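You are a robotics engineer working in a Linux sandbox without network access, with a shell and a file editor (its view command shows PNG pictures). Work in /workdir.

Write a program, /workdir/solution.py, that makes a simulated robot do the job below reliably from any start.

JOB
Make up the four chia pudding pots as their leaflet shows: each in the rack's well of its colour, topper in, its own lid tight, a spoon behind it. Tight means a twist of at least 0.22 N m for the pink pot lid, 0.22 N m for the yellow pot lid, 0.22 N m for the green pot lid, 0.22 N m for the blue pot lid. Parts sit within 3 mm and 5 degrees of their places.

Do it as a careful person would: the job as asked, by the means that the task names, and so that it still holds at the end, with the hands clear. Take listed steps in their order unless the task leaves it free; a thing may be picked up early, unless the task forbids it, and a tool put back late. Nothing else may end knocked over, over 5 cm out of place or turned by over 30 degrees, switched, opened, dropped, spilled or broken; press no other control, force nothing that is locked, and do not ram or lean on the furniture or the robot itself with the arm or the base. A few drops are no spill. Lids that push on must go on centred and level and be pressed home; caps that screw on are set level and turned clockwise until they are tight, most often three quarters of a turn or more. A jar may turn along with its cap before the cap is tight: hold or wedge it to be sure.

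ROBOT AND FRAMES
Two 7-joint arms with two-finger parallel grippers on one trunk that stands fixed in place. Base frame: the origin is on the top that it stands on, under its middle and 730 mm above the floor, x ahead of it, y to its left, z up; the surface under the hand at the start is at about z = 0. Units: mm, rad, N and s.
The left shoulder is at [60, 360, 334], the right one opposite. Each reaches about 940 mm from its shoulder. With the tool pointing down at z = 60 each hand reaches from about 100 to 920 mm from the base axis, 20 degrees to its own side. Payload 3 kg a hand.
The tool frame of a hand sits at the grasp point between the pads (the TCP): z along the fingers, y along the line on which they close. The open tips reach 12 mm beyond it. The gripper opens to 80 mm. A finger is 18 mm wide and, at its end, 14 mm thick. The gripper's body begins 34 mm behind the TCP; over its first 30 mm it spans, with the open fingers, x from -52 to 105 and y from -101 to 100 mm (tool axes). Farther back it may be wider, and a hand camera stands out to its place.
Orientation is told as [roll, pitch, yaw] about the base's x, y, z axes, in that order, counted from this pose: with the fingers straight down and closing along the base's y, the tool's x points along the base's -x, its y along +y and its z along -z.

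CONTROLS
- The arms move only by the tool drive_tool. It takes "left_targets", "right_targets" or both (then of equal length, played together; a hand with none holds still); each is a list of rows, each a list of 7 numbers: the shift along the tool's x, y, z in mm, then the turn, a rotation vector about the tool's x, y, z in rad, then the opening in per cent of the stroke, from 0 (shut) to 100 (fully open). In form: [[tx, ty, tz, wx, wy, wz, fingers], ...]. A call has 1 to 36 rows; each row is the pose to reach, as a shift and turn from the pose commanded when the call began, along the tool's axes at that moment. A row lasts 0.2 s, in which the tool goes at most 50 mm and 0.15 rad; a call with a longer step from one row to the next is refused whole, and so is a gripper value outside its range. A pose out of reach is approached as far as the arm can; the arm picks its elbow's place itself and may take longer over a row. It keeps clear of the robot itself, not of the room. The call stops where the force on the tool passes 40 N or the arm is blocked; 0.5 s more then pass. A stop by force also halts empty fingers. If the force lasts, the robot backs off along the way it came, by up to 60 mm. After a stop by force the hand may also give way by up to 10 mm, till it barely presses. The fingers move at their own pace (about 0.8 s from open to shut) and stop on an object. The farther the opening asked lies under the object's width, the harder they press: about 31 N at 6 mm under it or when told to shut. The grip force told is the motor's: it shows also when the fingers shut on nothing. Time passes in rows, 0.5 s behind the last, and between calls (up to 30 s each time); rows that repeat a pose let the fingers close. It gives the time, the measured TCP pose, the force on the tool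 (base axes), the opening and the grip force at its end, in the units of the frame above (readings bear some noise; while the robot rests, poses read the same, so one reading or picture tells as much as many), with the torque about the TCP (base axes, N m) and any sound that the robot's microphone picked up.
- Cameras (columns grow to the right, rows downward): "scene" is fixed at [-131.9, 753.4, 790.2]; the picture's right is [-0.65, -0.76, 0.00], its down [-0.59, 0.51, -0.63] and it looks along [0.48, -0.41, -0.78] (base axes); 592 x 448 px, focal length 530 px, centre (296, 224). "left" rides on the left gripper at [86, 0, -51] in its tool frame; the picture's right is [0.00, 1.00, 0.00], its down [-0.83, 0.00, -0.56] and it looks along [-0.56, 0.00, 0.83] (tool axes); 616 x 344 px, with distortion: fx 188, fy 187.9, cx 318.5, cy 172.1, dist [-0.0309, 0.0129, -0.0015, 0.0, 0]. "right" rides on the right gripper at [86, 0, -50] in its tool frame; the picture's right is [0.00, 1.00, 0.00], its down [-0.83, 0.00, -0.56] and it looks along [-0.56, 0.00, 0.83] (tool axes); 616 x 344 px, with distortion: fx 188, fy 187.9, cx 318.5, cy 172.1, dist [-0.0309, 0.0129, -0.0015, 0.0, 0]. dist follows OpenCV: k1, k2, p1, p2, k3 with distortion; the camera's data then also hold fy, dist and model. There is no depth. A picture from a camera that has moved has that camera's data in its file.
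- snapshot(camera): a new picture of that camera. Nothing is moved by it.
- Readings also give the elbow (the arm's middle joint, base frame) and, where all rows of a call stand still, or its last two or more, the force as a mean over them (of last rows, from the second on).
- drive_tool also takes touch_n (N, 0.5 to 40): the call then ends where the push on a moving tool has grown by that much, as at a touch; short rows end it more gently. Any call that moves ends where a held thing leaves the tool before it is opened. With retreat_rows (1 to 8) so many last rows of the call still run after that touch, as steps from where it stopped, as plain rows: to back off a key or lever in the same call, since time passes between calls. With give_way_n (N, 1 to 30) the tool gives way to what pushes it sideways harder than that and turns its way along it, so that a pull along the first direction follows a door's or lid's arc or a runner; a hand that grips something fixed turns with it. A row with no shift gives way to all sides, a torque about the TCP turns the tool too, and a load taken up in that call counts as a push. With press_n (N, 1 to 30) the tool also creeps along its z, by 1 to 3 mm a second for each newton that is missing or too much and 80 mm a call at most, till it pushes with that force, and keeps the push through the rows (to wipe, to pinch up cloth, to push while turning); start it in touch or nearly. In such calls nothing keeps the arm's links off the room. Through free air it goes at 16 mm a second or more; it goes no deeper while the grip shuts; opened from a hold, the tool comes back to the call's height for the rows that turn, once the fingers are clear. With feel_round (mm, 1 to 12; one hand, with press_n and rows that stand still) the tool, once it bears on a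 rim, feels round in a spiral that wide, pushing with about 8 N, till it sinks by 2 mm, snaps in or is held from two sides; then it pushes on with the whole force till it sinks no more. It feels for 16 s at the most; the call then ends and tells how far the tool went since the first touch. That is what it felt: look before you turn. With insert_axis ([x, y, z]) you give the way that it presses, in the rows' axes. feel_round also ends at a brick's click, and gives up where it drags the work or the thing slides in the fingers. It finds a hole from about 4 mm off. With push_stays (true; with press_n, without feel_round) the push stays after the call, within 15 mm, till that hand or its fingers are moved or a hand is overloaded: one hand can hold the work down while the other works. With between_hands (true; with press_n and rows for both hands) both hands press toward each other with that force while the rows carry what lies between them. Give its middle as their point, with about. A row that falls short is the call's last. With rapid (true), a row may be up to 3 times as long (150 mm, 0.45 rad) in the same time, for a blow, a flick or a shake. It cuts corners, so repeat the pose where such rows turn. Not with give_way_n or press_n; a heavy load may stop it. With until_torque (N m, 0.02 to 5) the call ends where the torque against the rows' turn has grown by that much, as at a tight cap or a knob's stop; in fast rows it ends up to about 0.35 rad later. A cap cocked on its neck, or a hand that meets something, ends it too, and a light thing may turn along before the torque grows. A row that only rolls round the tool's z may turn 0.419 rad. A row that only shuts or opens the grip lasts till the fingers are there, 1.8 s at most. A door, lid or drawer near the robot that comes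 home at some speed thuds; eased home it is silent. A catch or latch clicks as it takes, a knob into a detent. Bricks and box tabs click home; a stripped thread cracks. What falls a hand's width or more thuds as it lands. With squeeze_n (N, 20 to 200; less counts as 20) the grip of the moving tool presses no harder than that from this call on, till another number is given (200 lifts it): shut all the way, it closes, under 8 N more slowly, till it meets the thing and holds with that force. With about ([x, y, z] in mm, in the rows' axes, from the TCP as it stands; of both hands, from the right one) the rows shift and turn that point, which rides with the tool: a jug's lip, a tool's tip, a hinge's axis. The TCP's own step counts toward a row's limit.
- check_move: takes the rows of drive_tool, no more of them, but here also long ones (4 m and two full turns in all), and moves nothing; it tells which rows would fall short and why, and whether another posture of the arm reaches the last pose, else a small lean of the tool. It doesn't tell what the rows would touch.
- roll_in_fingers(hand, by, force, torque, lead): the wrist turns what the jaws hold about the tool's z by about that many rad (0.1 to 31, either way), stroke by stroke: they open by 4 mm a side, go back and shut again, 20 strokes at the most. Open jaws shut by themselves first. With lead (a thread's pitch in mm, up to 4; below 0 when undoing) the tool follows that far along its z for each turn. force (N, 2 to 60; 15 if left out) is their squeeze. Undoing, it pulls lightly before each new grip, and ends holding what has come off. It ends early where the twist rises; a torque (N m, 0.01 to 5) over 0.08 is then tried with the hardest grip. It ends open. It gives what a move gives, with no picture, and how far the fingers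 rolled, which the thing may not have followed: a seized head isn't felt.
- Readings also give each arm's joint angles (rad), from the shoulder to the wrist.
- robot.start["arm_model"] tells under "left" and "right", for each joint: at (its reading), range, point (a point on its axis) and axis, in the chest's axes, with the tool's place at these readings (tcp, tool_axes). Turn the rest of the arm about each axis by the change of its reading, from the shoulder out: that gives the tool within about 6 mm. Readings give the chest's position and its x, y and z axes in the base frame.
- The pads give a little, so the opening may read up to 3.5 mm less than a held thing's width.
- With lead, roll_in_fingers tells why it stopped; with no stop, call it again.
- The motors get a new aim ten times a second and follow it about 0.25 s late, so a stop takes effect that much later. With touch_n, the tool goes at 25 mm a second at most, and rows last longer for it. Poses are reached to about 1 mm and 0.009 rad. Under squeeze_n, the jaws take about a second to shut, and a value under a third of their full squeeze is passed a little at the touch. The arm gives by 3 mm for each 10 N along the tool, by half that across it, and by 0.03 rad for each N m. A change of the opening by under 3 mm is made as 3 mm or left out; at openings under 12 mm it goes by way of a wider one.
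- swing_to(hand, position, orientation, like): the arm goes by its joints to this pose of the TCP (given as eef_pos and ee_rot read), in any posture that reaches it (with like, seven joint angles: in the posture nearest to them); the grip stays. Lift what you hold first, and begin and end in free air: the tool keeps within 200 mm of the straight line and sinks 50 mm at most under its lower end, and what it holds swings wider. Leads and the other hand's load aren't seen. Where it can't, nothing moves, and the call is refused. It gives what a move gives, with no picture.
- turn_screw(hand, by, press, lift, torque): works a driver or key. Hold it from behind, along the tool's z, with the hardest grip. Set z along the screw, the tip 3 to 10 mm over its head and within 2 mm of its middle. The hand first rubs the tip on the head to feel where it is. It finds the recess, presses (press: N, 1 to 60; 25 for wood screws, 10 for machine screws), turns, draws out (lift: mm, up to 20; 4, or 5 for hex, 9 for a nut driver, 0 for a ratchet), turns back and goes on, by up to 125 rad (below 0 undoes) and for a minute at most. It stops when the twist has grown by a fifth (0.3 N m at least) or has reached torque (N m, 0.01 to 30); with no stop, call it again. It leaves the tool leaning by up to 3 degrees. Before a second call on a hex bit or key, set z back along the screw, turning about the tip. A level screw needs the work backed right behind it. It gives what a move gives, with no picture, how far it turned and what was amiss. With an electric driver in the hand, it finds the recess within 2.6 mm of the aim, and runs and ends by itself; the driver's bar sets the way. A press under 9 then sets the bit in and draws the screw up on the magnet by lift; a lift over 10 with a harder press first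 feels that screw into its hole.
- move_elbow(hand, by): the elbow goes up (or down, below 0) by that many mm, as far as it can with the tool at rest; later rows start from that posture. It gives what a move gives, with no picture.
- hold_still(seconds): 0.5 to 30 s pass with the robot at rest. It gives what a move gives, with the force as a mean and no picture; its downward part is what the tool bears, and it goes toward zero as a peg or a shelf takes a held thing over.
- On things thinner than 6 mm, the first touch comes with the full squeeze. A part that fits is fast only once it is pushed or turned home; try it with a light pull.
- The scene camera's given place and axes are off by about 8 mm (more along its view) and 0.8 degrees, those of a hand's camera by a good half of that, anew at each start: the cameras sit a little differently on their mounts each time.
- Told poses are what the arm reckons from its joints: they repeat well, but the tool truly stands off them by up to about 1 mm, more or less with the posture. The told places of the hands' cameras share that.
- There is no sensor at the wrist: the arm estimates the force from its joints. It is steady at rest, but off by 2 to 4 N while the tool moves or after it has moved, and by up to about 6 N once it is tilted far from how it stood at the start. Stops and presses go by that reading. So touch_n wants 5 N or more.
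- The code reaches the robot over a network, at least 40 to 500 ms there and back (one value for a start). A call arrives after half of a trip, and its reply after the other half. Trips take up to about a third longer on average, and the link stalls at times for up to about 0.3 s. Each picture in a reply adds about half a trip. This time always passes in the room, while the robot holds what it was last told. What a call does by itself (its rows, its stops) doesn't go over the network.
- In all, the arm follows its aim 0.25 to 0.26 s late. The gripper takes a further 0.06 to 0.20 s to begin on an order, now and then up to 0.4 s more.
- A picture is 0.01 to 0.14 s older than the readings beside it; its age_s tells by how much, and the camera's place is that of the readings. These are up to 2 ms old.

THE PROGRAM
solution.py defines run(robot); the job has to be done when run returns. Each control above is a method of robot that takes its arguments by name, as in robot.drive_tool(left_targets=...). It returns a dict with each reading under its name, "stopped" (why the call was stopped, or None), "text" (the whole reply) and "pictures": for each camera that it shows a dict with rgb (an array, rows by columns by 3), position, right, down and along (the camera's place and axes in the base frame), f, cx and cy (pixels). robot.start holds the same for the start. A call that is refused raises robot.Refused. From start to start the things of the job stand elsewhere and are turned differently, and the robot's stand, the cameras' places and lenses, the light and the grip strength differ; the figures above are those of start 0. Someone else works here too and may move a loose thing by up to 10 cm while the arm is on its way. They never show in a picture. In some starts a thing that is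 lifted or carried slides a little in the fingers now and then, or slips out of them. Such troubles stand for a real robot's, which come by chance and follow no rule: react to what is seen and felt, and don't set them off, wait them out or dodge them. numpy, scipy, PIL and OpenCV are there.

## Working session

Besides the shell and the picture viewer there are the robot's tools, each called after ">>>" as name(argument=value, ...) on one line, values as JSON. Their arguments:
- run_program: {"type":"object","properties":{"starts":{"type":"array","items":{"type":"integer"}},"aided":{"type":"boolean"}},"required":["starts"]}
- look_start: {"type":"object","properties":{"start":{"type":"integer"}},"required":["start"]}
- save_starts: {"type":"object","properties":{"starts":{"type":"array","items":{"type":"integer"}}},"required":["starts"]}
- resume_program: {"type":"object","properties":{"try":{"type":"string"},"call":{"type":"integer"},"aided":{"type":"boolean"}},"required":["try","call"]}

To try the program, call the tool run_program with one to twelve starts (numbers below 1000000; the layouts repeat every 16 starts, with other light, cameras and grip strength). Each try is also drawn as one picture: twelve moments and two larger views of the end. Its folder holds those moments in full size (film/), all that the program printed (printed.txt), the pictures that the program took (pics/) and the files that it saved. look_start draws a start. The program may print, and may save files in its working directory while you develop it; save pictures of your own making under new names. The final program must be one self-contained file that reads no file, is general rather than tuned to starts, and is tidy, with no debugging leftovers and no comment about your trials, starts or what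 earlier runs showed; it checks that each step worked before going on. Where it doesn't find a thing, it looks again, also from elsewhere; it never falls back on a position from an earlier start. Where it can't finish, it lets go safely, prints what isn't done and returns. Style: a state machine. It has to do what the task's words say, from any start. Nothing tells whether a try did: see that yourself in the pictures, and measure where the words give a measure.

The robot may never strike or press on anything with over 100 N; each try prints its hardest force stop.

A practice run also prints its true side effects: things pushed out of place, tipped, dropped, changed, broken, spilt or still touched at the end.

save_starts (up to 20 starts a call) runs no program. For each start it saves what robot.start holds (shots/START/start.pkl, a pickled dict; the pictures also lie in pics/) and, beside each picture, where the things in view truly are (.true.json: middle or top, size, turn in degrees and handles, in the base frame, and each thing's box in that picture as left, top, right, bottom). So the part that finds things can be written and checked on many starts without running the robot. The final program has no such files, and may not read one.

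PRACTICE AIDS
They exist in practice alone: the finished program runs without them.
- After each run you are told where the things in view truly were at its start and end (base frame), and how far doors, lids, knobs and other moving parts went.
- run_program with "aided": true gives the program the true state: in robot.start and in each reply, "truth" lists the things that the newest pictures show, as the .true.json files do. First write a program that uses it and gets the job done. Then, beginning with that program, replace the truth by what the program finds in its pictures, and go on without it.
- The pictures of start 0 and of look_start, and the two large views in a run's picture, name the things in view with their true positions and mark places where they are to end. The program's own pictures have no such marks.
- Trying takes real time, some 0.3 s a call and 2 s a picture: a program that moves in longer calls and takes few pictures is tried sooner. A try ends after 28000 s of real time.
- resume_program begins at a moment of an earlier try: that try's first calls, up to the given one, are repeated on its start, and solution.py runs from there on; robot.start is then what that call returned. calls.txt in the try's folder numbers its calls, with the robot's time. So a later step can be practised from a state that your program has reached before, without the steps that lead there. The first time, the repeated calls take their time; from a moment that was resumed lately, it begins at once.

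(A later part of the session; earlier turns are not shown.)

```bash
cd /workdir && cat src/c_sight.py src/d_shapes.py
```

```text
# ---------------------------------------------------------------------------------------------
# Pictures
# ---------------------------------------------------------------------------------------------

# Hue ranges (degrees) and least strengths of the colours, in the plane of log(R/G) and log(B/G).
HUES = {"pink": (11, 50, 0.22), "yellow": (-100, -71, 0.55), "green": (-170, -110, 0.25),
        "blue": (105, 160, 0.25), "red": (-14, 11, 0.45), "brown": (-70, -30, 0.17)}


def look_up(image, pixels):
    """The image's values at pixels (an array of any shape, by 2), interpolated."""
    flat = pixels.reshape(-1, 2).astype(np.float32)
    padded = np.zeros((len(flat) // 512 + 1, 512, 2), np.float32)
    padded.reshape(-1, 2)[:len(flat)] = flat
    values = cv2.remap(image, padded, None, cv2.INTER_LINEAR, borderMode=cv2.BORDER_REPLICATE)
    return values.reshape(-1, *image.shape[2:])[:len(flat)].reshape(pixels.shape[:-1] + image.shape[2:])


def told_pose(data):
    return vec(*data["position"]), np.array([data["right"], data["down"], data["along"]], float).T


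class Camera:
    """A hand's camera: its told seat on the tool, the error of that seat, and its colour cast."""

    def __init__(self, arm):
        self.arm = arm
        place, axes = told_pose(arm.robot.start["pictures"][arm.side])
        self.seat = arm.axes.T @ (place - arm.place), arm.axes.T @ axes
        self.error = np.zeros(6)
        self.cast = np.zeros(2)

    def snap(self):
        data = self.arm.robot.snapshot(camera=self.arm.side)["pictures"][self.arm.side]
        return Picture(self, data, self.arm.width)


class Picture:
    def __init__(self, camera, data, opening):
        self.camera, self.opening = camera, opening
        self.told_place, self.told_axes = told_pose(data)
        self.tool_axes = self.told_axes @ camera.seat[1].T
        self.tool_place = self.told_place - self.tool_axes @ camera.seat[0]
        self.focal = vec(data["f"], data.get("fy", data["f"]))
        self.centre = vec(data["cx"], data["cy"])
        self.distortion = vec(*data.get("dist", np.zeros(5)))
        self.rgb = cv2.GaussianBlur(np.asarray(data["rgb"], np.float32), (0, 0), 0.6)
        self.renew()

    @property
    def eye(self):
        return self.told_place + self.told_axes @ self.camera.error[:3]

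    def project(self, points, error=None):
        """Pixels of points; those behind the camera or far to its side land outside the picture."""
        error = self.camera.error if error is None else error
        local = (points - self.told_place - self.told_axes @ error[:3]) @ (self.told_axes @ rot_vec(error[3:]))
        depth = np.maximum(local[..., 2], np.hypot(local[..., 0], local[..., 1]) / 2.6 + 1e-6)
        x, y = local[..., 0] / depth, local[..., 1] / depth
        k1, k2, p1, p2, k3 = self.distortion
        r2 = x * x + y * y
        gain = 1 + r2 * (k1 + r2 * (k2 + r2 * k3))
        return self.centre + self.focal * np.stack([x * gain + 2 * p1 * x * y + p2 * (r2 + 2 * x * x),
                                                    y * gain + p1 * (r2 + 2 * y * y) + 2 * p2 * x * y], -1)

    def hide(self, points):
        """Leave out of account the part of the picture that a convex body covers."""
        hull = cv2.convexHull(self.project(points).round().astype(np.int32))
        cv2.fillConvexPoly(self.clear, hull, 0)
        cv2.polylines(self.clear, [hull], True, 0, 5 if self.camera.error.any() else 25)

    def renew(self):
        """Begin afresh with the camera as it is now known, leaving out only the hand."""
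        self.shades = {}
        self.clear = np.zeros(self.rgb.shape[:2], np.float32)
        self.clear[3:-24, 3:-3] = 1
        for side in (-1, 1):
            for joint in FINGER_PARTS:
                corners = np.array([(x, side * (self.opening / 2 + y), z) for x in (-12, 12) for y, z in joint])
                self.hide(self.tool_place + corners @ self.tool_axes.T)

    def sample(self, image, points):
        """An image's values at those of some points that are in view."""
        pixels = self.project(points)
        return look_up(image, pixels)[look_up(self.clear, pixels) > 0.9]

    def chroma(self):
        if "chroma" not in self.shades:
            logs = np.log(self.rgb + 4)
            self.shades["chroma"] = logs[..., [0, 2]] - logs[..., [1]] - self.camera.cast.astype(np.float32)
        return self.shades["chroma"]

    def shade(self, name):
        """A map, from 0 to 1, of how well each pixel shows a colour."""
        if name not in self.shades:
            red, blue = np.moveaxis(self.chroma(), -1, 0)
            strength = np.hypot(red, blue)
            if name == "grey":
                shade = 1 - ramp(strength, 0.2, 0.2)
            elif name == "slate":
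                shade = ramp(blue - red, -0.05, 0.4) * ramp(-strength, -0.45, 0.2)
            elif name == "light":
                shade = np.log(self.rgb.min(-1) + 4) / math.log(260)
            else:
                low, high, least = HUES[name]
                hue = np.degrees(np.arctan2(blue, red))
                shade = ramp(hue, low, 6) * ramp(-hue, -high, 6) * ramp(strength, least, 0.12)
            self.shades[name] = shade.astype(np.float32)
        return self.shades[name]

    def edges_near(self, pixels, normals, cue, reach):
        """Along each normal, the way to the edge at which the cue ends, and whether there is one."""
        step, side = 0.5, 4
        ways = np.arange(-reach - step * side, reach + step * (side + 0.5), step)
        probes = pixels[:, None] + normals[:, None] * ways[None, :, None]
        colours = look_up(self.rgb, probes)
        inner, here, outer = slice(None, -2 * side), slice(side, -side), slice(2 * side, None)
        if cue == "white":
            level = colours.min(-1)
            slope = np.maximum(-np.gradient(level, step, axis=1), 0)[:, here]
            gate = ramp(slope / (level.max(1, keepdims=True) + 10), 0.04, 0.04)
            gate *= look_up(self.shade("grey"), probes)[:, 2:-2 * side + 2] * 0.7 + 0.3
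        elif cue == "ridge":
            level = colours.min(-1)
            slope = np.maximum(level[:, here] - (level[:, inner] + level[:, outer]) / 2, 0)
            gate = ramp((level[:, here] - np.maximum(level[:, inner], level[:, outer])) / (level[:, here] + 10), 0.02, 0.08)
            gate *= look_up(self.shade("grey"), probes)[:, here] * 0.7 + 0.3
        else:
            slope = np.linalg.norm(np.gradient(colours, step, axis=1), axis=-1)[:, here]
            if cue == "any":
                gate = ramp(slope / (colours.max((1, 2))[:, None] + 10), 0.05, 0.05)
            else:
                shade = look_up(self.shade(cue), probes)
                gate = np.maximum(shade[:, inner] - shade[:, outer], 0)
        peaks = np.zeros_like(slope)
        peaks[:, 1:-1] = (slope[:, 1:-1] >= slope[:, :-2]) & (slope[:, 1:-1] > slope[:, 2:])
        merit = peaks * gate * np.sqrt(slope) * (1 - 0.5 * (ways[here] / reach) ** 2)
        rows, best = np.arange(len(pixels)), np.clip(merit.argmax(1), 1, merit.shape[1] - 2)
        before, top, after = slope[rows, best - 1], slope[rows, best], slope[rows, best + 1]
        fine = np.clip((after - before) / (2 * (2 * top - before - after) + 1e-6), -0.5, 0.5)
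        return ways[here][best] + step * fine, (merit[rows, best] > 0) & (gate[rows, best] > 0.25)


# ---------------------------------------------------------------------------------------------
# Fitting shapes to pictures
# ---------------------------------------------------------------------------------------------

@dataclass
class Edge:
    """Points of an outline, the way it runs, the side on which its cue is seen, and that cue."""
    points: np.ndarray
    along: np.ndarray
    inward: np.ndarray
    cue: str

    def where(self, keep):
        return Edge(self.points[keep], self.along[keep], self.inward[keep], self.cue)

    def moved(self, shift):
        return Edge(self.points + shift, self.along, self.inward, self.cue)


@dataclass
class Fit:
    place: np.ndarray
    axes: np.ndarray
    count: int
    sought: int
    camera_error: np.ndarray

    @property
    def support(self):
        return self.count / max(self.sought, 1)

    def holds(self, support, count=20):
        return self.support >= support and self.count >= count

    @property
    def tilt(self):
        return math.acos(np.clip(self.axes[2, 2], -1, 1))


def trace(outline, picture, place, axes, error, reach):
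    """Find a shape's outline near where it is expected: points, pixels found, normals, number sought."""
    points, found, normals, sought = [np.zeros((0, 3))], [np.zeros((0, 2))], [np.zeros((0, 2))], 0
    for edge in outline(axes.T @ (picture.eye - place)):
        pixels, ahead, inside = (picture.project(place + (edge.points + shift) @ axes.T, error)
                                 for shift in (0, 0.2 * edge.along, 0.2 * edge.inward))
        normal = (ahead - pixels)[:, ::-1] * (1, -1)
        normal /= np.linalg.norm(normal, axis=1, keepdims=True) + 1e-9
        normal *= np.where((normal * (inside - pixels)).sum(1, keepdims=True) > 0, -1, 1)
        seen = look_up(picture.clear, pixels) > 0.5
        if seen.any():
            way, good = picture.edges_near(pixels[seen], normal[seen], edge.cue, reach)
            points.append(edge.points[seen][good])
            found.append((pixels[seen] + way[:, None] * normal[seen])[good])
            normals.append(normal[seen][good])
            sought += seen.sum()
    return np.vstack(points), np.vstack(found), np.vstack(normals), sought


def fit_shape(outline, pictures, place, axes, spread, reaches=(6, 4, 2.5, 2), yaw=0.0, calibrate=False):
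    """Fit a shape's pose, and on request the camera's error, to the edges in some pictures.

    spread tells how far the shape may be from the guess, in the base's axes turned by yaw: along
    x, y and z, then in its turns about these.
    """
    sigmas = np.concatenate([spread, vec(6, 6, 6, 0.012, 0.012, 0.012) * calibrate])
    free, frame = np.flatnonzero(sigmas), rot_z(yaw)

    def state(values, picture):
        change = values * sigmas
        return place + frame @ change[:3], rot_vec(frame @ change[3:6]) @ axes, picture.camera.error + change[6:]

    def misses(values):
        parts = []
        for picture, (points, found, normals, _) in zip(pictures, traces):
            at, turned, error = state(values, picture)
            parts.append(((picture.project(at + points @ turned.T, error) - found) * normals).sum(1))
        return np.concatenate(parts)

    values = np.zeros(12)
    for reach in reaches:
        traces = [trace(outline, picture, *state(values, picture), reach) for picture in pictures]
        for scale in (reach / 3, reach / 4, reach / 5):
            miss = misses(values)
            slopes = np.array([(misses(values + 1e-3 * np.eye(12)[k]) - miss) / 1e-3 for k in free])
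            weighted = slopes / (1 + (miss / scale) ** 2)
            values[free] -= np.linalg.solve(weighted @ slopes.T + np.eye(len(free)), weighted @ miss + values[free])
    close = int((np.abs(misses(values)) < 0.8).sum())
    at, turned, error = state(values, pictures[-1])
    return Fit(at, turned, close, sum(sought for *_, sought in traces), error)


def search(shape, pictures, centre, half_size, z=0.0, count=4):
    """The poses, best first, in which a shape's template matches the pictures seen as plans."""
    cell, band, rim = 2.0, 5.0, 190.0 if len(shape.turns) > 1 else 40.0
    xs, ys = (np.arange(-half - rim, half + rim + 1, cell) + middle for half, middle in zip(half_size, centre))
    ground = np.stack([*np.meshgrid(xs, ys, indexing="ij"), np.full((len(xs), len(ys)), z)], -1)
    around = np.stack(np.meshgrid(*[np.arange(-rim, rim + 1, cell)] * 2, indexing="ij"), -1)
    plans, scores = {}, []
    for turn in shape.turns:
        score = 0
        for cue, height, outside in shape.template(*np.moveaxis(around @ rot_z(turn)[:2, :2], -1, 0)):
            if (cue, height) not in plans:
                plans[cue, height] = mean_plan(pictures, cue, ground + height * UP)
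            inner, outer = (outside < 0) & (outside > -band), (outside >= 0) & (outside < band)
            score += cv2.filter2D(plans[cue, height], -1, inner / inner.sum() - outer / outer.sum())
        scores.append(score)
    skip = int(rim / cell)
    scores, ground = np.array(scores)[:, skip:-skip, skip:-skip], ground[skip:-skip, skip:-skip]
    best = scores.max(0)
    peaks = np.argwhere((best == ndimage.maximum_filter(best, 15)) & (best > 0.01))
    peaks = sorted(map(tuple, peaks), key=lambda peak: -best[peak])[:count]
    return [(ground[i, j], rot_z(shape.turns[scores[:, i, j].argmax()])) for i, j in peaks]


def mean_plan(pictures, cue, points):
    """A cue's mean at level points over the pictures that show them, the nearer counting more."""
    total = weights = 0
    for picture in pictures:
        pixels = picture.project(points)
        weight = look_up(picture.clear, pixels) * (300 / np.linalg.norm(points - picture.eye, axis=-1)) ** 2
        total, weights = total + weight * look_up(picture.shade(cue), pixels), weights + weight
    return (total / (weights + 1e-6)).astype(np.float32)


# ---------------------------------------------------------------------------------------------
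# The things of the job. A shape's origin is the middle of its foot.
# ---------------------------------------------------------------------------------------------

COLOURS = ("pink", "yellow", "green", "blue")
TOPPING = {"pink": "strawberry", "yellow": "granola", "green": "strawberry", "blue": "granola"}

RACK_DEPTH, RACK_LENGTH, DECK_TOP, RAIL_TOP, RAIL_FRONT = 102.0, 340.0, 20.0, 40.0, 31.0
WELL_X, WELL_PITCH, WELL_RADIUS, WELL_FLOOR = -15.0, 86.0, 27.2, 5.2
HOLE_X, HOLE_RADIUS = 41.0, 4.1
POT_RADIUS, POT_HEIGHT, BAND_FOOT, BAND_TOP = 27.1, 78.0, 29.3, 51.4
TOPPER_RADIUS, TOPPER_HEIGHT, TOPPER_RIM, TOPPING_TOP = 26.0, 25.5, 25.2, 18.0
LID_RADIUS, LID_HEIGHT, LID_TOP_RADIUS, LID_WINDOW = 29.45, 27.5, 28.65, 21.65
COMB_LENGTH, COMB_FLOOR, RIDGE_X, RIDGE_TOP, RIDGE_WIDTH = 180.0, 3.5, 30.7, 20.0, 6.0
SPOON_LENGTH, HANDLE_RADIUS, BOWL_LENGTH, BOWL_WIDTH = 119.0, 3.5, 36.5, 24.0
SPOON_PITCH, SPOON_FOOT, SPOON_REST = 46.0, -43.5, 19.5


def spokes(count):
    angles = (np.arange(count) + 0.5) * math.tau / count
    return np.stack([np.cos(angles), np.sin(angles), np.zeros(count)], -1)


def circle(centre, radius, inward, cue, count=72):
    """A level circle whose cue lies 'inside', 'outside', 'above' or 'below' it."""
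    out = spokes(count)
    sides = {"inside": -out, "outside": out, "above": out * 0 + UP, "below": out * 0 - UP}
    return Edge(centre + radius * out, np.cross(UP, out), sides[inward], cue)


def segment(start, end, inward, cue, spacing=3.0):
    count = max(2, int(norm(end - start) / spacing))
    points = start + np.linspace(0.06, 0.94, count)[:, None] * (end - start)
    return Edge(points, np.tile(unit(end - start), (count, 1)), np.tile(inward, (count, 1)), cue)


def facing(edge, eye):
    """For a circle about the z axis: the cosine at which the wall under each point faces the eye."""
    sight = (eye - edge.points)[:, :2]
    out = edge.points[:, :2] / np.linalg.norm(edge.points[:, :2], axis=1, keepdims=True)
    return (sight * out).sum(1) / np.linalg.norm(sight, axis=1)


def flanks(radius, foot, top, eye, cue):
    """The two lines that bound a cylinder about the z axis, as the eye sees it."""
    away = norm(eye[:2])
    if away < radius + 0.25 * abs(eye[2] - top):
        return []
    outs = [heading(math.atan2(eye[1], eye[0]) + side * math.acos(radius / away)) for side in (-1, 1)]
    return [segment(radius * out + foot * UP, radius * out + top * UP, -out, cue, 1.5) for out in outs]


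def block_outline(front, back, half_length, top, eye, cue, sides):
    """A block's outline against the table: the foot of each side in view, else its top edge."""
    edges = []
    walls = {"f": (vec(front, -half_length, 0), vec(front, half_length, 0), vec(-1, 0, 0)),
             "b": (vec(back, -half_length, 0), vec(back, half_length, 0), vec(1, 0, 0)),
             "l": (vec(front, half_length, 0), vec(back, half_length, 0), vec(0, 1, 0)),
             "r": (vec(front, -half_length, 0), vec(back, -half_length, 0), vec(0, -1, 0))}
    for start, end, out in (walls[side] for side in sides):
        beyond = (eye - start) @ out / max(eye[2], 1)
        if beyond > 0.25:
            edges.append(segment(start, end, UP, cue, 4))
        elif beyond < -0.02:
            edges.append(segment(start + top * UP, end + top * UP, -out, cue, 4))
    return edges


def from_rectangle(x, y, depth, length):
    return np.maximum(np.abs(x) - depth / 2, np.abs(y) - length / 2)


@dataclass
class Block:
    """Room that is taken, from the table up to a top: a rectangle, grown by a radius."""
    place: np.ndarray
    top: float
    radius: float = 0.0
    half: tuple = (0.0, 0.0)
    yaw: float = 0.0

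    def distance(self, points):
        over = np.abs((points - self.place) @ rot_z(self.yaw)[:, :2]) - self.half
        beside = np.linalg.norm(np.maximum(over, 0), axis=-1) + np.minimum(over.max(-1), 0) - self.radius
        above = points[..., 2] - self.top
        return np.hypot(np.maximum(beside, 0), np.maximum(above, 0)) + np.minimum(np.maximum(beside, above), 0)


class Shape:
    """A thing with a pose.

    outline(eye) gives its edges as seen from a point in its own frame. template(x, y) gives, for
    the coarse search, (cue, height, distance outside the area that shows the cue at that height).
    """
    turns, radius = (0.0,), 0.0
    spread = vec(4, 4, 0, 0, 0, 0)

    def __init__(self, name):
        self.name, self.place, self.axes = name, np.zeros(3), np.eye(3)

    @property
    def yaw(self):
        return math.atan2(self.axes[1, 0], self.axes[0, 0])

    def point(self, local):
        return self.place + local @ self.axes.T

    def take(self, fit):
        self.place, self.axes = fit.place, fit.axes

    def matches(self, pictures, place):
        """Whether what has this shape's outline at a place is also of its kind."""
        return True


class Part(Shape):
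    """A thing to be put in place.

    It reads a width between the pads and is held with the fingertips so far over its foot. On the
    way down its foot is guided from the height of entry on, and comes to rest at that of its seat.
    """
    height = width = tips = entry = seat = 0.0
    tolerance, rests = 5.0, (0,)
    play, leeway = vec(3, 1.5, 3, 0, 0.04, 0), vec(2, 2, 4, 0.03, 0.03, 0)

    def __init__(self, name, kind):
        super().__init__(name)
        self.kind = kind

    def body(self):
        """Points on its surface, in its own frame."""
        return np.vstack([self.radius * spokes(20) + z * UP for z in (0, self.height / 2, self.height)])

    def blocks(self):
        return [Block(self.place, self.place[2] + self.height, self.radius)]


class Pot(Part):
    radius, height, width = POT_RADIUS, POT_HEIGHT, 53.5
    tips, entry, seat = 50.0, DECK_TOP, 6.0

    def outline(self, eye):
        arcs = [circle(BAND_FOOT * UP, POT_RADIUS, "above", self.kind, 96),
                circle(BAND_TOP * UP, POT_RADIUS, "below", self.kind, 96)]
        return [arc.where(facing(arc, eye) > 0.25) for arc in arcs]

    def template(self, x, y):
        outside = np.hypot(x, y) - POT_RADIUS
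        return [(self.kind, BAND_FOOT, outside), (self.kind, BAND_TOP, -outside)]


class Topper(Part):
    radius, height, width = TOPPER_RADIUS, TOPPER_HEIGHT, 50.5
    tips, entry, seat = 14.0, 84.0, 71.3

    def outline(self, eye):
        return [circle(TOPPER_HEIGHT * UP, TOPPER_RIM, "inside", "ridge")]

    def matches(self, pictures, place):
        points = place + np.vstack([radius * spokes(12) for radius in (5, 10)]) + TOPPING_TOP * UP
        red, brown = (np.concatenate([p.sample(p.shade(cue), points) for p in pictures]) for cue in ("red", "brown"))
        return len(red) > 0 and (red if self.kind == "strawberry" else brown).mean() > 0.5

    def template(self, x, y):
        return [(cue, TOPPER_HEIGHT, np.abs(np.hypot(x, y) - TOPPER_RIM) - 2) for cue in ("light", "grey")]


class Lid(Part):
    radius, height, width = LID_RADIUS, LID_HEIGHT, 58.4
    tips, entry, seat, tolerance = 6.0, 97.0, 77.0, 4.0

    def outline(self, eye):
        foot = circle(0 * UP, LID_RADIUS, "above", self.kind)
        top = circle(LID_HEIGHT * UP, LID_TOP_RADIUS, "inside", self.kind)
        return [foot.where(facing(foot, eye) > 0.15), top.where(facing(top, eye) < -0.1),
                circle(LID_HEIGHT * UP, LID_WINDOW, "outside", self.kind, 48),
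                *flanks(LID_RADIUS, 0, LID_HEIGHT - 2, eye, self.kind)]

    def template(self, x, y):
        r = np.hypot(x, y)
        return [(self.kind, 0.0, r - LID_RADIUS), (self.kind, LID_HEIGHT, r - LID_TOP_RADIUS),
                (self.kind, LID_HEIGHT, LID_WINDOW - r)]


class Spoon(Part):
    """Its z runs from the handle's end to the bowl, and its hollow faces its -x."""
    radius, height, width = BOWL_WIDTH / 2, SPOON_LENGTH, 6.9
    entry, seat, rests = RAIL_TOP, 29.0, (0, 8, 16, 24)
    spread, play = vec(2, 2, 0, 0, 0, 0), vec(0.2, 1.5, 2, 0.02, 0, 0)
    leeway = vec(2, 2, 4, 0.06, 0.06, 0)

    def __init__(self, slot):
        super().__init__("spoon", "spoon")
        self.slot = slot

    def stand(self, foot, axes):
        self.slot, self.place, self.axes = None, foot, rot_z(math.atan2(axes[1, 0], axes[0, 0]))

    def outline(self, eye):
        bowl = spokes(40)
        out = np.stack([0 * bowl[:, 0], bowl[:, 1], bowl[:, 0]], -1)
        size = vec(0, BOWL_WIDTH, BOWL_LENGTH) / 2
        rim = Edge((SPOON_LENGTH - size[2]) * UP + out * size, np.cross(vec(1, 0, 0), out) * size / 15, -out, "any")
        end = circle(0 * UP, HANDLE_RADIUS, "above", "any", 24)
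        return [*flanks(HANDLE_RADIUS, 2, SPOON_LENGTH - BOWL_LENGTH - 4, eye, "any"), rim.where(bowl[:, 0] > -0.8),
                end.where(facing(end, eye) * np.sign(eye[2]) > 0.6)]

    def body(self):
        return np.array([(0, y, z) for z in np.linspace(0, SPOON_LENGTH, 13) for y in (-4, 4)])

    def blocks(self):
        return [Block(point, point[2] + 4, self.radius if z > SPOON_LENGTH - BOWL_LENGTH else HANDLE_RADIUS)
                for z in np.linspace(4, SPOON_LENGTH - 8, 8) for point in [self.point(z * UP)]]


class Rack(Shape):
    """Its x points from the wells to the spoons' rail, its y to the pink end."""
    turns = np.radians(np.arange(-30, 31, 3))
    spread = vec(8, 8, 0, 0, 0, 0.03)

    def __init__(self):
        super().__init__("rack")
        self.contents = {colour: [] for colour in COLOURS}

    @staticmethod
    def well(colour):
        return vec(WELL_X, WELL_PITCH * (1.5 - COLOURS.index(colour)), WELL_FLOOR)

    def inside(self):
        return sum(self.contents.values(), [])

    def hole(self, colour):
        return vec(HOLE_X, self.well(colour)[1], RAIL_TOP)

    def seat(self, part, colour):
        """Where a part's foot comes to rest, in the rack's frame."""
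        return at_height(self.hole(colour) if isinstance(part, Spoon) else self.well(colour), part.seat)

    def take(self, fit):
        inside = [(part, self.axes.T @ (part.place - self.place), self.axes.T @ part.axes) for part in self.inside()]
        self.place, self.axes = at_height(fit.place, 0), fit.axes
        for part, place, axes in inside:
            part.place, part.axes = self.point(place), self.axes @ axes

    def outline_round(self, focus, radius):
        """The outline function of a part of the rack only."""
        def outline(eye):
            return [edge.where(np.linalg.norm((edge.points - focus)[:, :2], axis=1) < radius)
                    for edge in self.outline(eye)]
        return outline

    def outline(self, eye):
        edges = block_outline(-RACK_DEPTH / 2, RAIL_FRONT, RACK_LENGTH / 2, DECK_TOP, eye, "white", "flr")
        edges += block_outline(RAIL_FRONT, RACK_DEPTH / 2, RACK_LENGTH / 2, RAIL_TOP, eye, "white", "blr")
        edges += [circle(self.hole(colour), HOLE_RADIUS, "outside", "white", 16) for colour in COLOURS]
        for colour in (c for c in COLOURS if not self.contents[c]):
            middle = self.well(colour)
            for z, other in ((DECK_TOP, WELL_FLOOR), (WELL_FLOOR, DECK_TOP)):
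                ring = circle(at_height(middle, z), WELL_RADIUS, "inside", colour, 48)
                passing = ring.points + (eye - ring.points) * (other - z) / (eye[2] - z)
                edges.append(ring.where(np.linalg.norm((passing - middle)[:, :2], axis=1) < WELL_RADIUS - 1.5))
        for colour, parts in self.contents.items():
            for part in parts[:2 if len(parts) == 2 else 1]:
                seat = self.seat(part, colour)
                edges += [edge.moved(seat) for edge in part.outline(eye - seat)]
        return edges

    def template(self, x, y):
        parts = [("grey", DECK_TOP, from_rectangle(x, y, RACK_DEPTH, RACK_LENGTH))]
        for colour in COLOURS:
            z = WELL_FLOOR + BAND_FOOT if self.contents[colour] else (WELL_FLOOR + DECK_TOP) / 2
            parts.append((colour, z, np.hypot(x - WELL_X, y - self.well(colour)[1]) - WELL_RADIUS + 2))
        return parts

    def blocks(self):
        rail = (RACK_DEPTH / 2 - RAIL_FRONT) / 2
        return [Block(self.place, DECK_TOP, 0, (RACK_DEPTH / 2, RACK_LENGTH / 2), self.yaw),
                Block(self.point(vec(RAIL_FRONT + rail, 0, 0)), RAIL_TOP, 0, (rail, RACK_LENGTH / 2), self.yaw)]


class Comb(Shape):
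    """The spoons lie across its two ridges, their bowls toward its x."""
    turns = np.radians(np.arange(-45, 46, 3))
    spread = vec(6, 6, 0, 0, 0, 0.05)

    def __init__(self):
        super().__init__("spoon comb")
        self.spoons = [Spoon(slot) for slot in range(4)]

    def take(self, fit):
        super().take(fit)
        for spoon in self.spoons:
            spoon.place = self.point(vec(SPOON_FOOT, SPOON_PITCH * (1.5 - spoon.slot), SPOON_REST))
            spoon.axes = self.axes @ rot_y(math.pi / 2)

    @staticmethod
    def from_handles(y):
        return np.abs(np.abs(np.abs(y) - SPOON_PITCH) - SPOON_PITCH / 2) - HANDLE_RADIUS

    def outline(self, eye):
        edges = block_outline(RIDGE_WIDTH - RIDGE_X, RIDGE_X - RIDGE_WIDTH, COMB_LENGTH / 2, COMB_FLOOR, eye, "slate", "lr")
        for middle in (-RIDGE_X, RIDGE_X):
            for side in (-1, 1):
                x = middle + side * RIDGE_WIDTH / 2
                edge = segment(vec(x, -COMB_LENGTH / 2, RIDGE_TOP), vec(x, COMB_LENGTH / 2, RIDGE_TOP), vec(-side, 0, 0), "white")
                edges.append(edge.where(self.from_handles(edge.points[:, 1]) > 5))
        return edges

    def template(self, x, y):
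        return [("slate", RIDGE_TOP / 2, from_rectangle(x, y, 2 * RIDGE_X + RIDGE_WIDTH, COMB_LENGTH)),
                ("brown", SPOON_REST, np.where(np.abs(x) < RIDGE_X, self.from_handles(y), np.inf))]

    def blocks(self):
        return [Block(self.point(vec(side * RIDGE_X, 0, 0)), RIDGE_TOP, 0,
                      (RIDGE_WIDTH / 2, COMB_LENGTH / 2), self.yaw) for side in (-1, 1)]
```

```bash
cd /workdir && cat src/e_room.py
```

```text
# ---------------------------------------------------------------------------------------------
# The room, and poses of the hand in it
# ---------------------------------------------------------------------------------------------

VOXEL, VOXEL_ORIGIN, VOXEL_COUNTS = 10.0, vec(-100, -700, 5), (95, 160, 40)
CLUTTER_TOP = 310.0
YAWS = np.radians(np.arange(0, 360, 10))
LEANS = np.radians([0, 8, 16, 24, 32, 40, 48])
HEIGHTS = (130, 160, 190, 220, 250, 295, 340)
DETOURS = (0, 90, 180)
LIFT, HOVER, ABOVE = 30.0, 65.0, 45.0
SPOON_LEAN, SPOON_GRIP = rad(36), 57.5


def box_points(*spans):
    """Points on the faces of a box, given by its spans along x, y and z."""
    ticks = [np.linspace(low, high, math.ceil((high - low) / 13) + 1) for low, high in spans]
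    grid = np.stack(np.meshgrid(*ticks, indexing="ij"), -1)
    on_face = np.ones(grid.shape[:3], bool)
    on_face[1:-1, 1:-1, 1:-1] = False
    return grid[on_face]


HAND_BODY = np.vstack([box_points((-20, 20), (-101, 101), (-108, -35)), box_points((-52, -30), (-17, 17), (-82, -46)),
                       box_points((75, 113), (-15, 15), (-83, -50)), box_points((20, 75), (-12, 12), (-100, -72)),
                       *(46 * spokes(16) + z * UP for z in range(-240, -114, 25))])
FINGER = np.array([(x, y, z) for x in (-10, 0, 10) for joint in FINGER_PARTS for y, z in joint + ((22, -14),)])


def hand_points(opening):
    finger = FINGER + (0, opening / 2, 0)
    return np.vstack([HAND_BODY, finger, finger * (1, -1, 1)])


def tip_drop(lean):
    """How far the lowest corner of a fingertip lies under the TCP."""
    return 12 * math.cos(lean) + 9 * abs(math.sin(lean))


class Room:
    """What stands on the table: the robot's own bases, the things of the job, and other clutter."""

    def __init__(self, arms):
        self.rack, self.comb, self.parts = Rack(), Comb(), []
        self.kit = [*(Lid(f"{colour} lid", colour) for colour in COLOURS),
                    *(Pot(f"{colour} pot", colour) for colour in COLOURS),
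                    *(Topper(f"{TOPPING[colour]} topper", TOPPING[colour]) for colour in COLOURS)]
        self.bases = [Block(np.zeros(3), 1000, 60)]
        for arm in arms:
            self.bases += [Block(at_height(arm.shoulder, 0), top, radius) for top, radius in ((100, 75), (400, 60))]
        self.clutter = VOXEL_ORIGIN[2] + VOXEL * np.indices(VOXEL_COUNTS)[2] - CLUTTER_TOP

    def blocks(self, ignore=()):
        shapes = (shape for shape in (self.rack, self.comb, *self.parts) if shape not in ignore)
        return self.bases + [block for shape in shapes for block in shape.blocks()]

    def carve(self, pictures):
        """Take as clutter all room that no picture sees through to the bare table."""
        voxels = VOXEL_ORIGIN + VOXEL * np.moveaxis(np.indices(VOXEL_COUNTS), 0, -1)
        low = voxels[:, :, :int(CLUTTER_TOP / VOXEL)]
        free = np.zeros(low.shape[:3], bool)
        for picture in pictures:
            for part in self.parts:
                picture.hide(part.point(part.body()))
            table = cv2.erode(picture.shade("brown") * picture.clear, np.ones((3, 3)))
            free |= look_up(table, picture.project(low)) > 0.5
        taken = np.zeros(VOXEL_COUNTS, bool)
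        taken[:, :, :low.shape[2]] = np.logical_and.accumulate(~free, axis=2)
        for block in self.blocks():
            taken[block.distance(voxels[:, :, 0]) < 25] = False
        self.clutter = VOXEL * (ndimage.distance_transform_edt(~taken) - 0.5)

    def from_clutter(self, points):
        cells = np.moveaxis((points - VOXEL_ORIGIN) / VOXEL, -1, 0)
        return ndimage.map_coordinates(self.clutter, cells, order=1, mode="nearest")

    def clearance(self, points, ignore=()):
        """The least distance from some points to what is known to stand about."""
        points = points.reshape(-1, 3)
        middle = points.mean(0)
        extent = np.linalg.norm(points - middle, axis=1).max()
        near = [block for block in self.blocks(ignore) if block.distance(middle) < extent + 30]
        return min([30.0, points[:, 2].min() + 8] + [block.distance(points).min() for block in near])

    def cost(self, arm, places, axes, opening, ignore=(), least_margin=2):
        """How awkward it is for a hand to pass through some places in one orientation."""
        margin = min(arm.margin(place, axes) for place in places)
        if margin < least_margin:
            return math.inf
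        cloud = np.array(places)[:, None] + hand_points(opening) @ axes.T
        free = self.clearance(cloud, ignore)
        if free < 1.5:
            return math.inf
        crowding = np.maximum(18 - self.from_clutter(cloud), 0)
        return (0.2 * max(0.0, 30 - margin) + 0.25 * max(0.0, 14 - free) ** 2
                + 0.5 * crowding.max() + 2 * math.sqrt(crowding.sum() / 12) + 0.3 * arm.intrusion(places[0], axes))

    def route(self, arm, start, point, yaw, lean, load, detour):
        """Poses that bring a hand, and what it carries, over all that stands in the way."""
        body = hand_points(arm.opening)[::2]
        if load is not None:
            body = np.vstack([body, load.points()])
        things = [block for block in self.blocks([load and load.part]) if block.top < HEIGHTS[-1]]
        for height in HEIGHTS:
            up, across, down = arm.arc(start, point, yaw, lean, height, detour)
            clouds = (place + body @ axes.T for place, axes in across)
            if all(self.from_clutter(cloud).min() > 12 and min(b.distance(cloud).min() for b in things) > 20
                   for cloud in clouds):
                break
        return up + across + down

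    def way_to(self, arm, point, yaw, lean, load=None, before=(), after=()):
        """A route that the arm can follow between some poses before and after it, or None."""
        for detour in DETOURS:
            way = self.route(arm, before[-1] if before else arm.pose, point, yaw, lean, load, detour)
            if arm.can_follow([*before, *way, *after]):
                return way
        return None


@dataclass
class Load:
    """A part in a hand, and its pose in the tool's axes."""
    part: Part
    place: np.ndarray
    axes: np.ndarray

    @classmethod
    def of(cls, part, tool_place, tool_axes):
        return cls(part, tool_axes.T @ (part.place - tool_place), tool_axes.T @ part.axes)

    @property
    def lean(self):
        """The hand's lean at which the part is upright."""
        return math.atan2(self.axes[0, 2], -self.axes[2, 2])

    def points(self):
        return self.place + self.part.body() @ self.axes.T

    def tool_pose(self, foot, yaw):
        axes = attitude(yaw, self.lean)
        return foot - axes @ self.place, axes


@dataclass
class Grip:
    """A way to take a part."""
    cost: float
    arm: Arm
    part: Part
    yaw: float
    lean: float

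    @property
    def axes(self):
        return attitude(self.yaw, self.lean)

    @property
    def opening(self):
        return min(self.part.width + 19, FULL_OPENING)

    def places(self):
        """The TCP's places on the way in: where it hovers, over the part, and round it."""
        if isinstance(self.part, Spoon):
            point = self.part.point(SPOON_GRIP * UP) + 1.2 * UP
        else:
            point = self.part.place + (self.part.tips + tip_drop(self.lean)) * UP
        return [point + LIFT * UP - HOVER * self.axes[:, 2], point + LIFT * UP, point]

    def load(self):
        return Load.of(self.part, self.places()[-1], self.axes)

    def lookout(self):
        """Where the hand waits to look: a leaning camera sees a pot's band only from the side."""
        aside = 80 if isinstance(self.part, Pot) and self.lean > 0 else 0
        return self.places()[0] + aside * self.axes[:, 1]


def seat_yaws(room, arm, load, colour):
    """The costs of the yaws at which a load can be lowered to its seat in the rack, least first."""
    part, options = load.part, []
    seat = room.rack.point(room.rack.seat(part, colour))
    ignore = [part] + ([] if isinstance(part, Spoon) else room.rack.contents[colour])
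    for yaw in YAWS:
        point, axes = load.tool_pose(seat, yaw)
        places = [point + up * UP for up in (0, 20, part.entry - part.seat + ABOVE)]
        options.append((room.cost(arm, places, axes, part.width + 12, ignore) + abs(arm.swivel(point, yaw)), yaw))
    return sorted(option for option in options if option[0] < math.inf)


def grips_for(room, arms, part, colour):
    """The grips by which a part can be taken and then put in its place, best first."""
    leans, yaws, ignore, grips = LEANS, YAWS, [part], []
    if isinstance(part, Spoon):
        leans, yaws, ignore = [SPOON_LEAN], [math.atan2(part.axes[1, 2], part.axes[0, 2])], [part, room.comb]
    for lean, arm in ((lean, arm) for lean in leans for arm in arms):
        if len(grips) > 3 and 20 * lean > grips[3].cost:
            break
        takes = [Grip(20 * lean, arm, part, yaw, lean) for yaw in yaws]
        for grip in takes:
            grip.cost += room.cost(arm, [grip.lookout(), *grip.places()], grip.axes, grip.opening, ignore)
            grip.cost += abs(arm.swivel(part.place, grip.yaw))
        takes = sorted((grip for grip in takes if grip.cost < math.inf), key=lambda grip: grip.cost)[:12:3]
        seats = takes and seat_yaws(room, arm, takes[0].load(), colour)
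        for grip in takes if seats else []:
            grip.cost += seats[0][0]
            grips.append(grip)
        grips.sort(key=lambda grip: grip.cost)
    return grips


@dataclass
class Sweep:
    """The yaws, from first to last, through which a hand can turn about a point's vertical."""
    cost: float
    arm: Arm
    lean: float
    first: float
    last: float

    @property
    def span(self):
        return abs(self.first - self.last)

    def point(self, tips):
        return tips + tip_drop(self.lean) * UP

    def poses(self, tips):
        return [(self.point(tips), attitude(yaw, self.lean)) for yaw in np.linspace(self.first, self.last, 9)]


def sweeps_for(room, arms, tips, opening, ignore, leans):
    """The free clockwise sweeps of fingers whose tips are at a place, and parts of those."""
    sweeps = []
    for lean, arm in ((lean, arm) for lean in leans for arm in arms):
        yaws = arm.bearing(tips) + arm.outward * np.arange(*ROLL_RANGE, rad(5))
        places = [tips + (tip_drop(lean) + up) * UP for up in (0, 20, ABOVE)]
        costs = np.array([room.cost(arm, places, attitude(yaw, lean), opening, ignore, 6) for yaw in yaws])
        for run in ndimage.find_objects(ndimage.label(costs < 45)[0]):
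            low, high = yaws[run].min(), yaws[run].max()
            sweeps += [Sweep(costs[run].mean(), arm, lean, high - (high - low) * early, low + (high - low) * late)
                       for early, late in ((0, 0), (0.15, 0.15), (0.5, 0), (0, 0.5), (0.35, 0.35))]
    return [sweep for sweep in sweeps if sweep.span > rad(25)]
```

```bash
cd /workdir && sed -n 1,330p src/f_job.py
```

```text
# ---------------------------------------------------------------------------------------------
# Looking about
# ---------------------------------------------------------------------------------------------

LOOKING_DOWN = rad(34)
SURVEY_VIEWS = (("right", 390, -130), ("right", 390, 130), ("left", 390, 520), ("left", 390, 260))
SPARE_VIEWS = (("left", 500, 390), ("left", 330, 680), ("right", 500, 0), ("right", 450, -330))
VIEW_YAWS, VIEW_LEANS = np.radians([-140, -40, 0, 40, 140, 180]), np.radians([-32, -16, 0, 16])
TABLE_MIDDLE, TABLE_HALF = vec(330, 170), vec(320, 620)
FOUND, STILL_THERE = 0.42, 0.4


class Crew:
    """The two arms in the room: one works while the other is parked, and both look for things."""

    def __init__(self, robot):
        self.arms = {side: Arm(robot, side) for side in ("right", "left")}
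        self.room = Room(self.arms.values())
        self.parked = set()
        self.worker = self.load = None

    def travel(self, arm, point, yaw, lean):
        way = self.room.way_to(arm, point, yaw, lean, self.load)
        if way is None and self.load is None:
            arm.swing_home()
            way = self.room.way_to(arm, point, yaw, lean)
        if way is None:
            raise Trouble(f"the {arm.side} arm finds no way")
        arm.travel(way)

    def park(self, arm):
        if arm not in self.parked:
            self.travel(arm, arm.home, arm.bearing(arm.home), 0)
            self.parked.add(arm)

    def make_way_for(self, arm):
        for other in self.arms.values():
            if other is not arm:
                self.park(other)
        self.parked.discard(arm)
        self.worker = arm

    def go(self, arm, point, yaw, lean):
        self.make_way_for(arm)
        self.travel(arm, point, yaw, lean)

    def view_from(self, side, x, y):
        arm = self.arms[side]
        self.go(arm, vec(x, y, 340), 0, LOOKING_DOWN)
        return arm.camera.snap()

    def views_of(self, place):
        """Two slanting pictures of a place in the rack, from different sides."""
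        options, yaws, pictures = [], [], []
        for arm, yaw, lean in product(self.arms.values(), self.room.rack.yaw + VIEW_YAWS, VIEW_LEANS):
            axes = attitude(yaw, lean)
            point = at_height(place - 180 * heading(yaw), 260) - axes @ arm.camera.seat[0]
            cost = self.room.cost(arm, [point], axes, FULL_OPENING, least_margin=8)
            options.append((cost + 10 * abs(lean) + 20 * (arm in self.parked), arm, point, yaw, lean))
        for cost, arm, point, yaw, lean in sorted(options, key=lambda option: option[0]):
            if len(pictures) < 2 and cost < math.inf and all(abs(wrap(yaw - taken)) > 1 for taken in yaws):
                self.make_way_for(arm)
                arm.opening = FULL_OPENING
                way = self.room.way_to(arm, point, yaw, lean)
                if way:
                    arm.travel(way)
                    yaws.append(yaw)
                    pictures.append(arm.camera.snap())
        if not pictures:
            raise Trouble("no hand can look at the rack")
        return pictures

    def calibrate(self, arm, pictures):
        """Learn a camera's error and colour cast from the rack, seen from three sides."""
        rack, camera = self.room.rack, arm.camera
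        for swivel in np.radians([-90, 0, 90]) - arm.outward * rad(25):
            options = []
            for along, lean in ((along, rad(lean)) for along in range(-130, 131, 20) for lean in (10, 20, 30)):
                point = rack.point(vec(20, along, 180))
                yaw = arm.bearing(point) + swivel
                axes = attitude(yaw, lean)
                merit = min(arm.margin(point, axes), 25) - 0.1 * abs(along) - 6 * lean - 0.2 * arm.intrusion(point, axes)
                options.append((merit, tuple(point), yaw, lean))
            _, point, yaw, lean = max(options)
            self.go(arm, vec(*point), yaw, lean)
            pictures.append(camera.snap())
        own = [picture for picture in pictures if picture.camera is camera]
        fit = fit_shape(rack.outline, own, rack.place, rack.axes, rack.spread, (10, 8, 6, 4, 3, 2, 2), calibrate=True)
        if not fit.holds(0.5):
            raise Trouble(f"the {arm.side} camera does not show the rack where it was found")
        camera.error = fit.camera_error
        rack.take(fit)
        rail = rack.point(np.array([(HOLE_X, y + dy, RAIL_TOP) for y in (-86, 0, 86) for dy in range(-25, 26, 2)]))
        camera.cast += np.median(np.vstack([picture.sample(picture.chroma(), rail) for picture in own]), 0)
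        for picture in own:
            picture.renew()

    def find(self, shape, pictures, centre=TABLE_MIDDLE, half_size=TABLE_HALF, least=FOUND):
        """Look for a thing that stands on the table, and take its pose. Tells whether it was found."""
        others = self.room.blocks([shape]) if isinstance(shape, Part) else []
        fits = []
        for place, axes in search(shape, pictures, centre, half_size, count=10 if others else 2):
            if all(block.distance(place + UP) > shape.radius - 8 for block in others if block.top > 1):
                fits.append(fit_shape(shape.outline, pictures, place, axes, shape.spread, (6, 4, 2.5, 2)))
        fits = [fit for fit in fits if fit.holds(least, 40) and shape.matches(pictures, fit.place)]
        if fits:
            shape.take(max(fits, key=lambda fit: fit.support * fit.count ** 0.25))
        return bool(fits)

    def confirm(self, shape, pictures):
        """Refine a thing's pose. Tells whether it still is about where it was."""
        fit = fit_shape(shape.outline, pictures, shape.place, shape.axes, shape.spread, (8, 5, 3, 2))
        there = fit.holds(STILL_THERE) and shape.matches(pictures, fit.place)
        if there:
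            shape.take(fit)
        return there

    def find_rack(self, pictures, spare):
        rack = self.room.rack
        while not any(self.find(rack, [picture], least=0.4) for picture in pictures[::-1]):
            if not spare:
                raise Trouble("the rack is nowhere to be seen")
            pictures.append(self.view_from(*spare.pop(0)))
        for side in ("left", "right"):
            if not self.arms[side].camera.error.any():
                self.calibrate(self.arms[side], pictures)
        self.confirm(rack, pictures)

    def survey(self):
        """Find the rack and all that is not in it yet, from further places if need be."""
        room, spare = self.room, list(SPARE_VIEWS)
        pictures = [self.view_from(*view) for view in SURVEY_VIEWS]
        room.carve(pictures)
        self.find_rack(pictures, spare)
        room.parts = room.rack.inside()
        wanted = [room.comb] + [part for part in room.kit if part not in room.parts]
        while True:
            for shape in list(wanted):
                if self.find(shape, pictures):
                    wanted.remove(shape)
                    room.parts += [shape] if isinstance(shape, Part) else shape.spoons
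            if not wanted or not spare:
                break
            pictures += [self.view_from(*spare.pop(0)) for _ in spare[:2]]
        room.carve(pictures)


# ---------------------------------------------------------------------------------------------
# The job
# ---------------------------------------------------------------------------------------------

class State(Enum):
    SURVEY = auto()
    CHOOSE = auto()
    FETCH = auto()
    INSERT = auto()
    TIGHTEN = auto()
    TURN = auto()
    CHECK = auto()
    RELEASE = auto()
    SET_DOWN = auto()
    INSPECT = auto()
    FINISH = auto()
    END = auto()


@dataclass
class Step:
    """One thing to do for the pot of one colour. Stages are taken in the leaflet's order."""
    stage: int
    state: State
    shape: type
    colour: str
    text: str
    done: bool = False
    tries: int = 0


RECIPE = ((0, State.FETCH, Pot, "{} pot in its well"), (1, State.FETCH, Topper, "topper in the {} pot"),
          (2, State.FETCH, Lid, "{} lid on"), (2, State.TIGHTEN, Lid, "{} lid tight"),
          (3, State.FETCH, Spoon, "spoon behind the {} pot"), (3, State.TURN, Spoon, "spoon facing the {} pot"))
AFTER_TROUBLE = {State.SURVEY: State.SURVEY, State.CHECK: State.SURVEY, State.RELEASE: State.SET_DOWN,
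                 State.SET_DOWN: State.FINISH, State.INSPECT: State.CHOOSE, State.FINISH: State.END}
MOST_TRIES, MOST_SURVEYS, MOST_INSPECTIONS = 5, 15, 3
LIGHT_PUSH, FIRM_PUSH = 10.0, 30.0
TIGHT_TWIST, THREAD_TURN, THREAD_DEPTH = 0.28, rad(450), 5.0
RUN_DOWN, LONGEST_STROKE, FIRM_STROKE = rad(470), rad(240), rad(45)
LID_OPENING, BOWL_OPENING, BOWL_TIPS, BOWL_THICKNESS = 70.0, 22.0, 95.5, 5.0
MOST_PECKS, PECK_AREA = 14, 1.3


class Job(Crew):
    def __init__(self, robot):
        super().__init__(robot)
        self.refused = robot.Refused
        self.steps = [Step(stage, state, shape, colour, text.format(colour))
                      for colour in COLOURS for stage, state, shape, text in RECIPE]
        self.step = self.grip = self.carried = None
        self.surveys = self.inspections = 0

    def run(self):
        states = {State.SURVEY: self.look_round, State.CHOOSE: self.choose, State.FETCH: self.fetch,
                  State.INSERT: self.insert, State.TIGHTEN: self.tighten, State.TURN: self.turn,
                  State.CHECK: self.check, State.RELEASE: self.release, State.SET_DOWN: self.set_down,
                  State.INSPECT: self.inspect, State.FINISH: self.finish}
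        state = State.SURVEY
        while state is not State.END:
            try:
                state = states[state]()
            except (Trouble, self.refused) as trouble:
                print(f"{self.step.text if self.step else 'Looking round'}: {trouble}")
                state = AFTER_TROUBLE.get(state, State.RELEASE)

    def look_round(self):
        self.surveys += 1
        if self.surveys > MOST_SURVEYS:
            return State.FINISH
        self.survey()
        return State.CHOOSE

    def upcoming(self):
        """The next open step of each pot; a pot whose step has been given up is left as it is."""
        steps = [next((s for s in self.steps if s.colour == colour and not s.done), None) for colour in COLOURS]
        return [step for step in steps if step and step.tries < MOST_TRIES]

    def choose(self):
        if not self.upcoming():
            return State.INSPECT if self.inspections < MOST_INSPECTIONS else State.FINISH
        self.step = min(self.upcoming(), key=lambda step: (step.stage, step.tries, step.state is State.FETCH))
        self.step.tries += 1
        self.carried = None
        return self.step.state

    # -- Taking a part ------------------------------------------------------------------------

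    def loose_parts(self):
        return [part for part in self.room.parts if part not in self.room.rack.inside()]

    def way_to_seat(self, arm, load, before=()):
        """The yaw at which a hand can lower a load to its seat and the route there, or None."""
        rack, part = self.room.rack, load.part
        seat = rack.point(rack.seat(part, self.step.colour))
        for _, yaw in seat_yaws(self.room, arm, load, self.step.colour)[:12:2]:
            over, _ = load.tool_pose(at_height(seat, part.entry + ABOVE), yaw)
            down_and_up = [load.tool_pose(seat + up * UP, yaw) for up in (-4, ABOVE, 2 * ABOVE)]
            way = self.room.way_to(arm, over, yaw, load.lean, load, before, down_and_up)
            if way:
                return yaw, way
        return None

    def approach(self):
        """Bring a hand to where it can take the step's part and carry it to its place."""
        step = self.step
        parts = [part for part in self.loose_parts() if isinstance(part, step.shape)
                 and part.kind in (step.colour, TOPPING[step.colour], "spoon")]
        grips = [grip for part in parts for grip in grips_for(self.room, self.arms.values(), part, step.colour)]
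        for grip in sorted(grips, key=lambda g: g.cost + 2 * (g.arm in self.parked))[:16]:
            arm, poses = grip.arm, [(place, grip.axes) for place in grip.places()]
            self.make_way_for(arm)
            arm.opening = FULL_OPENING
            way = self.room.way_to(arm, grip.lookout(), grip.yaw, grip.lean, after=poses)
            if way:
                arm.travel(way)
                if self.way_to_seat(arm, grip.load(), poses + poses[::-1]):
                    return grip
        raise Trouble("no hand can take it" if parts else "the part has not been found")

    def fetch(self):
        grip = self.grip = self.approach()
        arm, part = grip.arm, grip.part
        picture = arm.camera.snap()
        if not self.confirm(self.room.comb if isinstance(part, Spoon) else part, [picture]):
            raise Trouble(f"the {part.name} is not where it was")
        if isinstance(part, Spoon):
            if not self.confirm(part, [picture]):
                self.room.comb.spoons.remove(part)
                raise Trouble("the spoon is not in its slot")
            grip.yaw = math.atan2(part.axes[1, 2], part.axes[0, 2])
        hover, over, around = grip.places()
        arm.opening = grip.opening
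        arm.move_to(hover, grip.axes)
        if arm.feel_to(over, grip.axes, 10) or (arm.feel_to(around, grip.axes) and arm.place[2] > around[2] + 2):
            raise Trouble(f"the fingers met something beside the {part.name}")
        arm.close_on(part.width, part.name)
        self.load, self.carried = Load.of(part, arm.place, arm.axes), part
        arm.move([(over, grip.axes), (hover, grip.axes)])
        self.check_load()
        return State.INSERT

    def holding(self):
        return self.load is not None and abs(self.grip.arm.width - self.load.part.width) < 4

    def check_load(self):
        if not self.holding():
            raise Trouble(f"the {self.load.part.name} has left the fingers")

    # -- Putting it in place ------------------------------------------------------------------

    def measure_load(self, picture):
        """See how the part lies in the fingers by now."""
        load = self.load
        place, axes = picture.tool_place + picture.tool_axes @ load.place, picture.tool_axes @ load.axes
        yaw, _ = yaw_and_lean(picture.tool_axes)
        fits = [fit_shape(load.part.outline, [picture], place - sunk * UP, axes, load.part.play, (8, 5, 3, 2), yaw)
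                for sunk in (0, 5, 10, 15)]
        fit = max(fits, key=lambda f: f.support - 0.02 * norm(f.place - place))
        if fit.holds(0.3):
            load.place = picture.tool_axes.T @ (fit.place - picture.tool_place)
            load.axes = picture.tool_axes.T @ fit.axes
        picture.hide(picture.tool_place + load.points() @ picture.tool_axes.T)

    def measure_seat(self, picture, seat):
        """Where a point of the rack is, by the edges round it; None if the rack is not there."""
        rack = self.room.rack
        whole = fit_shape(rack.outline, [picture], rack.place, rack.axes, vec(4, 4, 1, 0, 0, 0.01), (8, 5, 3, 2))
        if whole.sought < 20:
            return rack.point(seat)
        if not (whole.holds(0.25, 40) or whole.holds(0.6, 12)):
            return None
        rack.take(whole)
        near = fit_shape(rack.outline_round(seat, 100), [picture], whole.place, whole.axes, vec(1, 1, 1, 0, 0, 0), (2, 2))
        return near.place + near.axes @ seat

    def aim(self):
        """Bring the load over its seat and look. Gives the seat's place and the hand's yaw."""
        arm, load, rack, colour = self.grip.arm, self.load, self.room.rack, self.step.colour
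        seat = rack.seat(load.part, colour)
        for _ in range(4):
            found = self.way_to_seat(arm, load)
            if not found:
```

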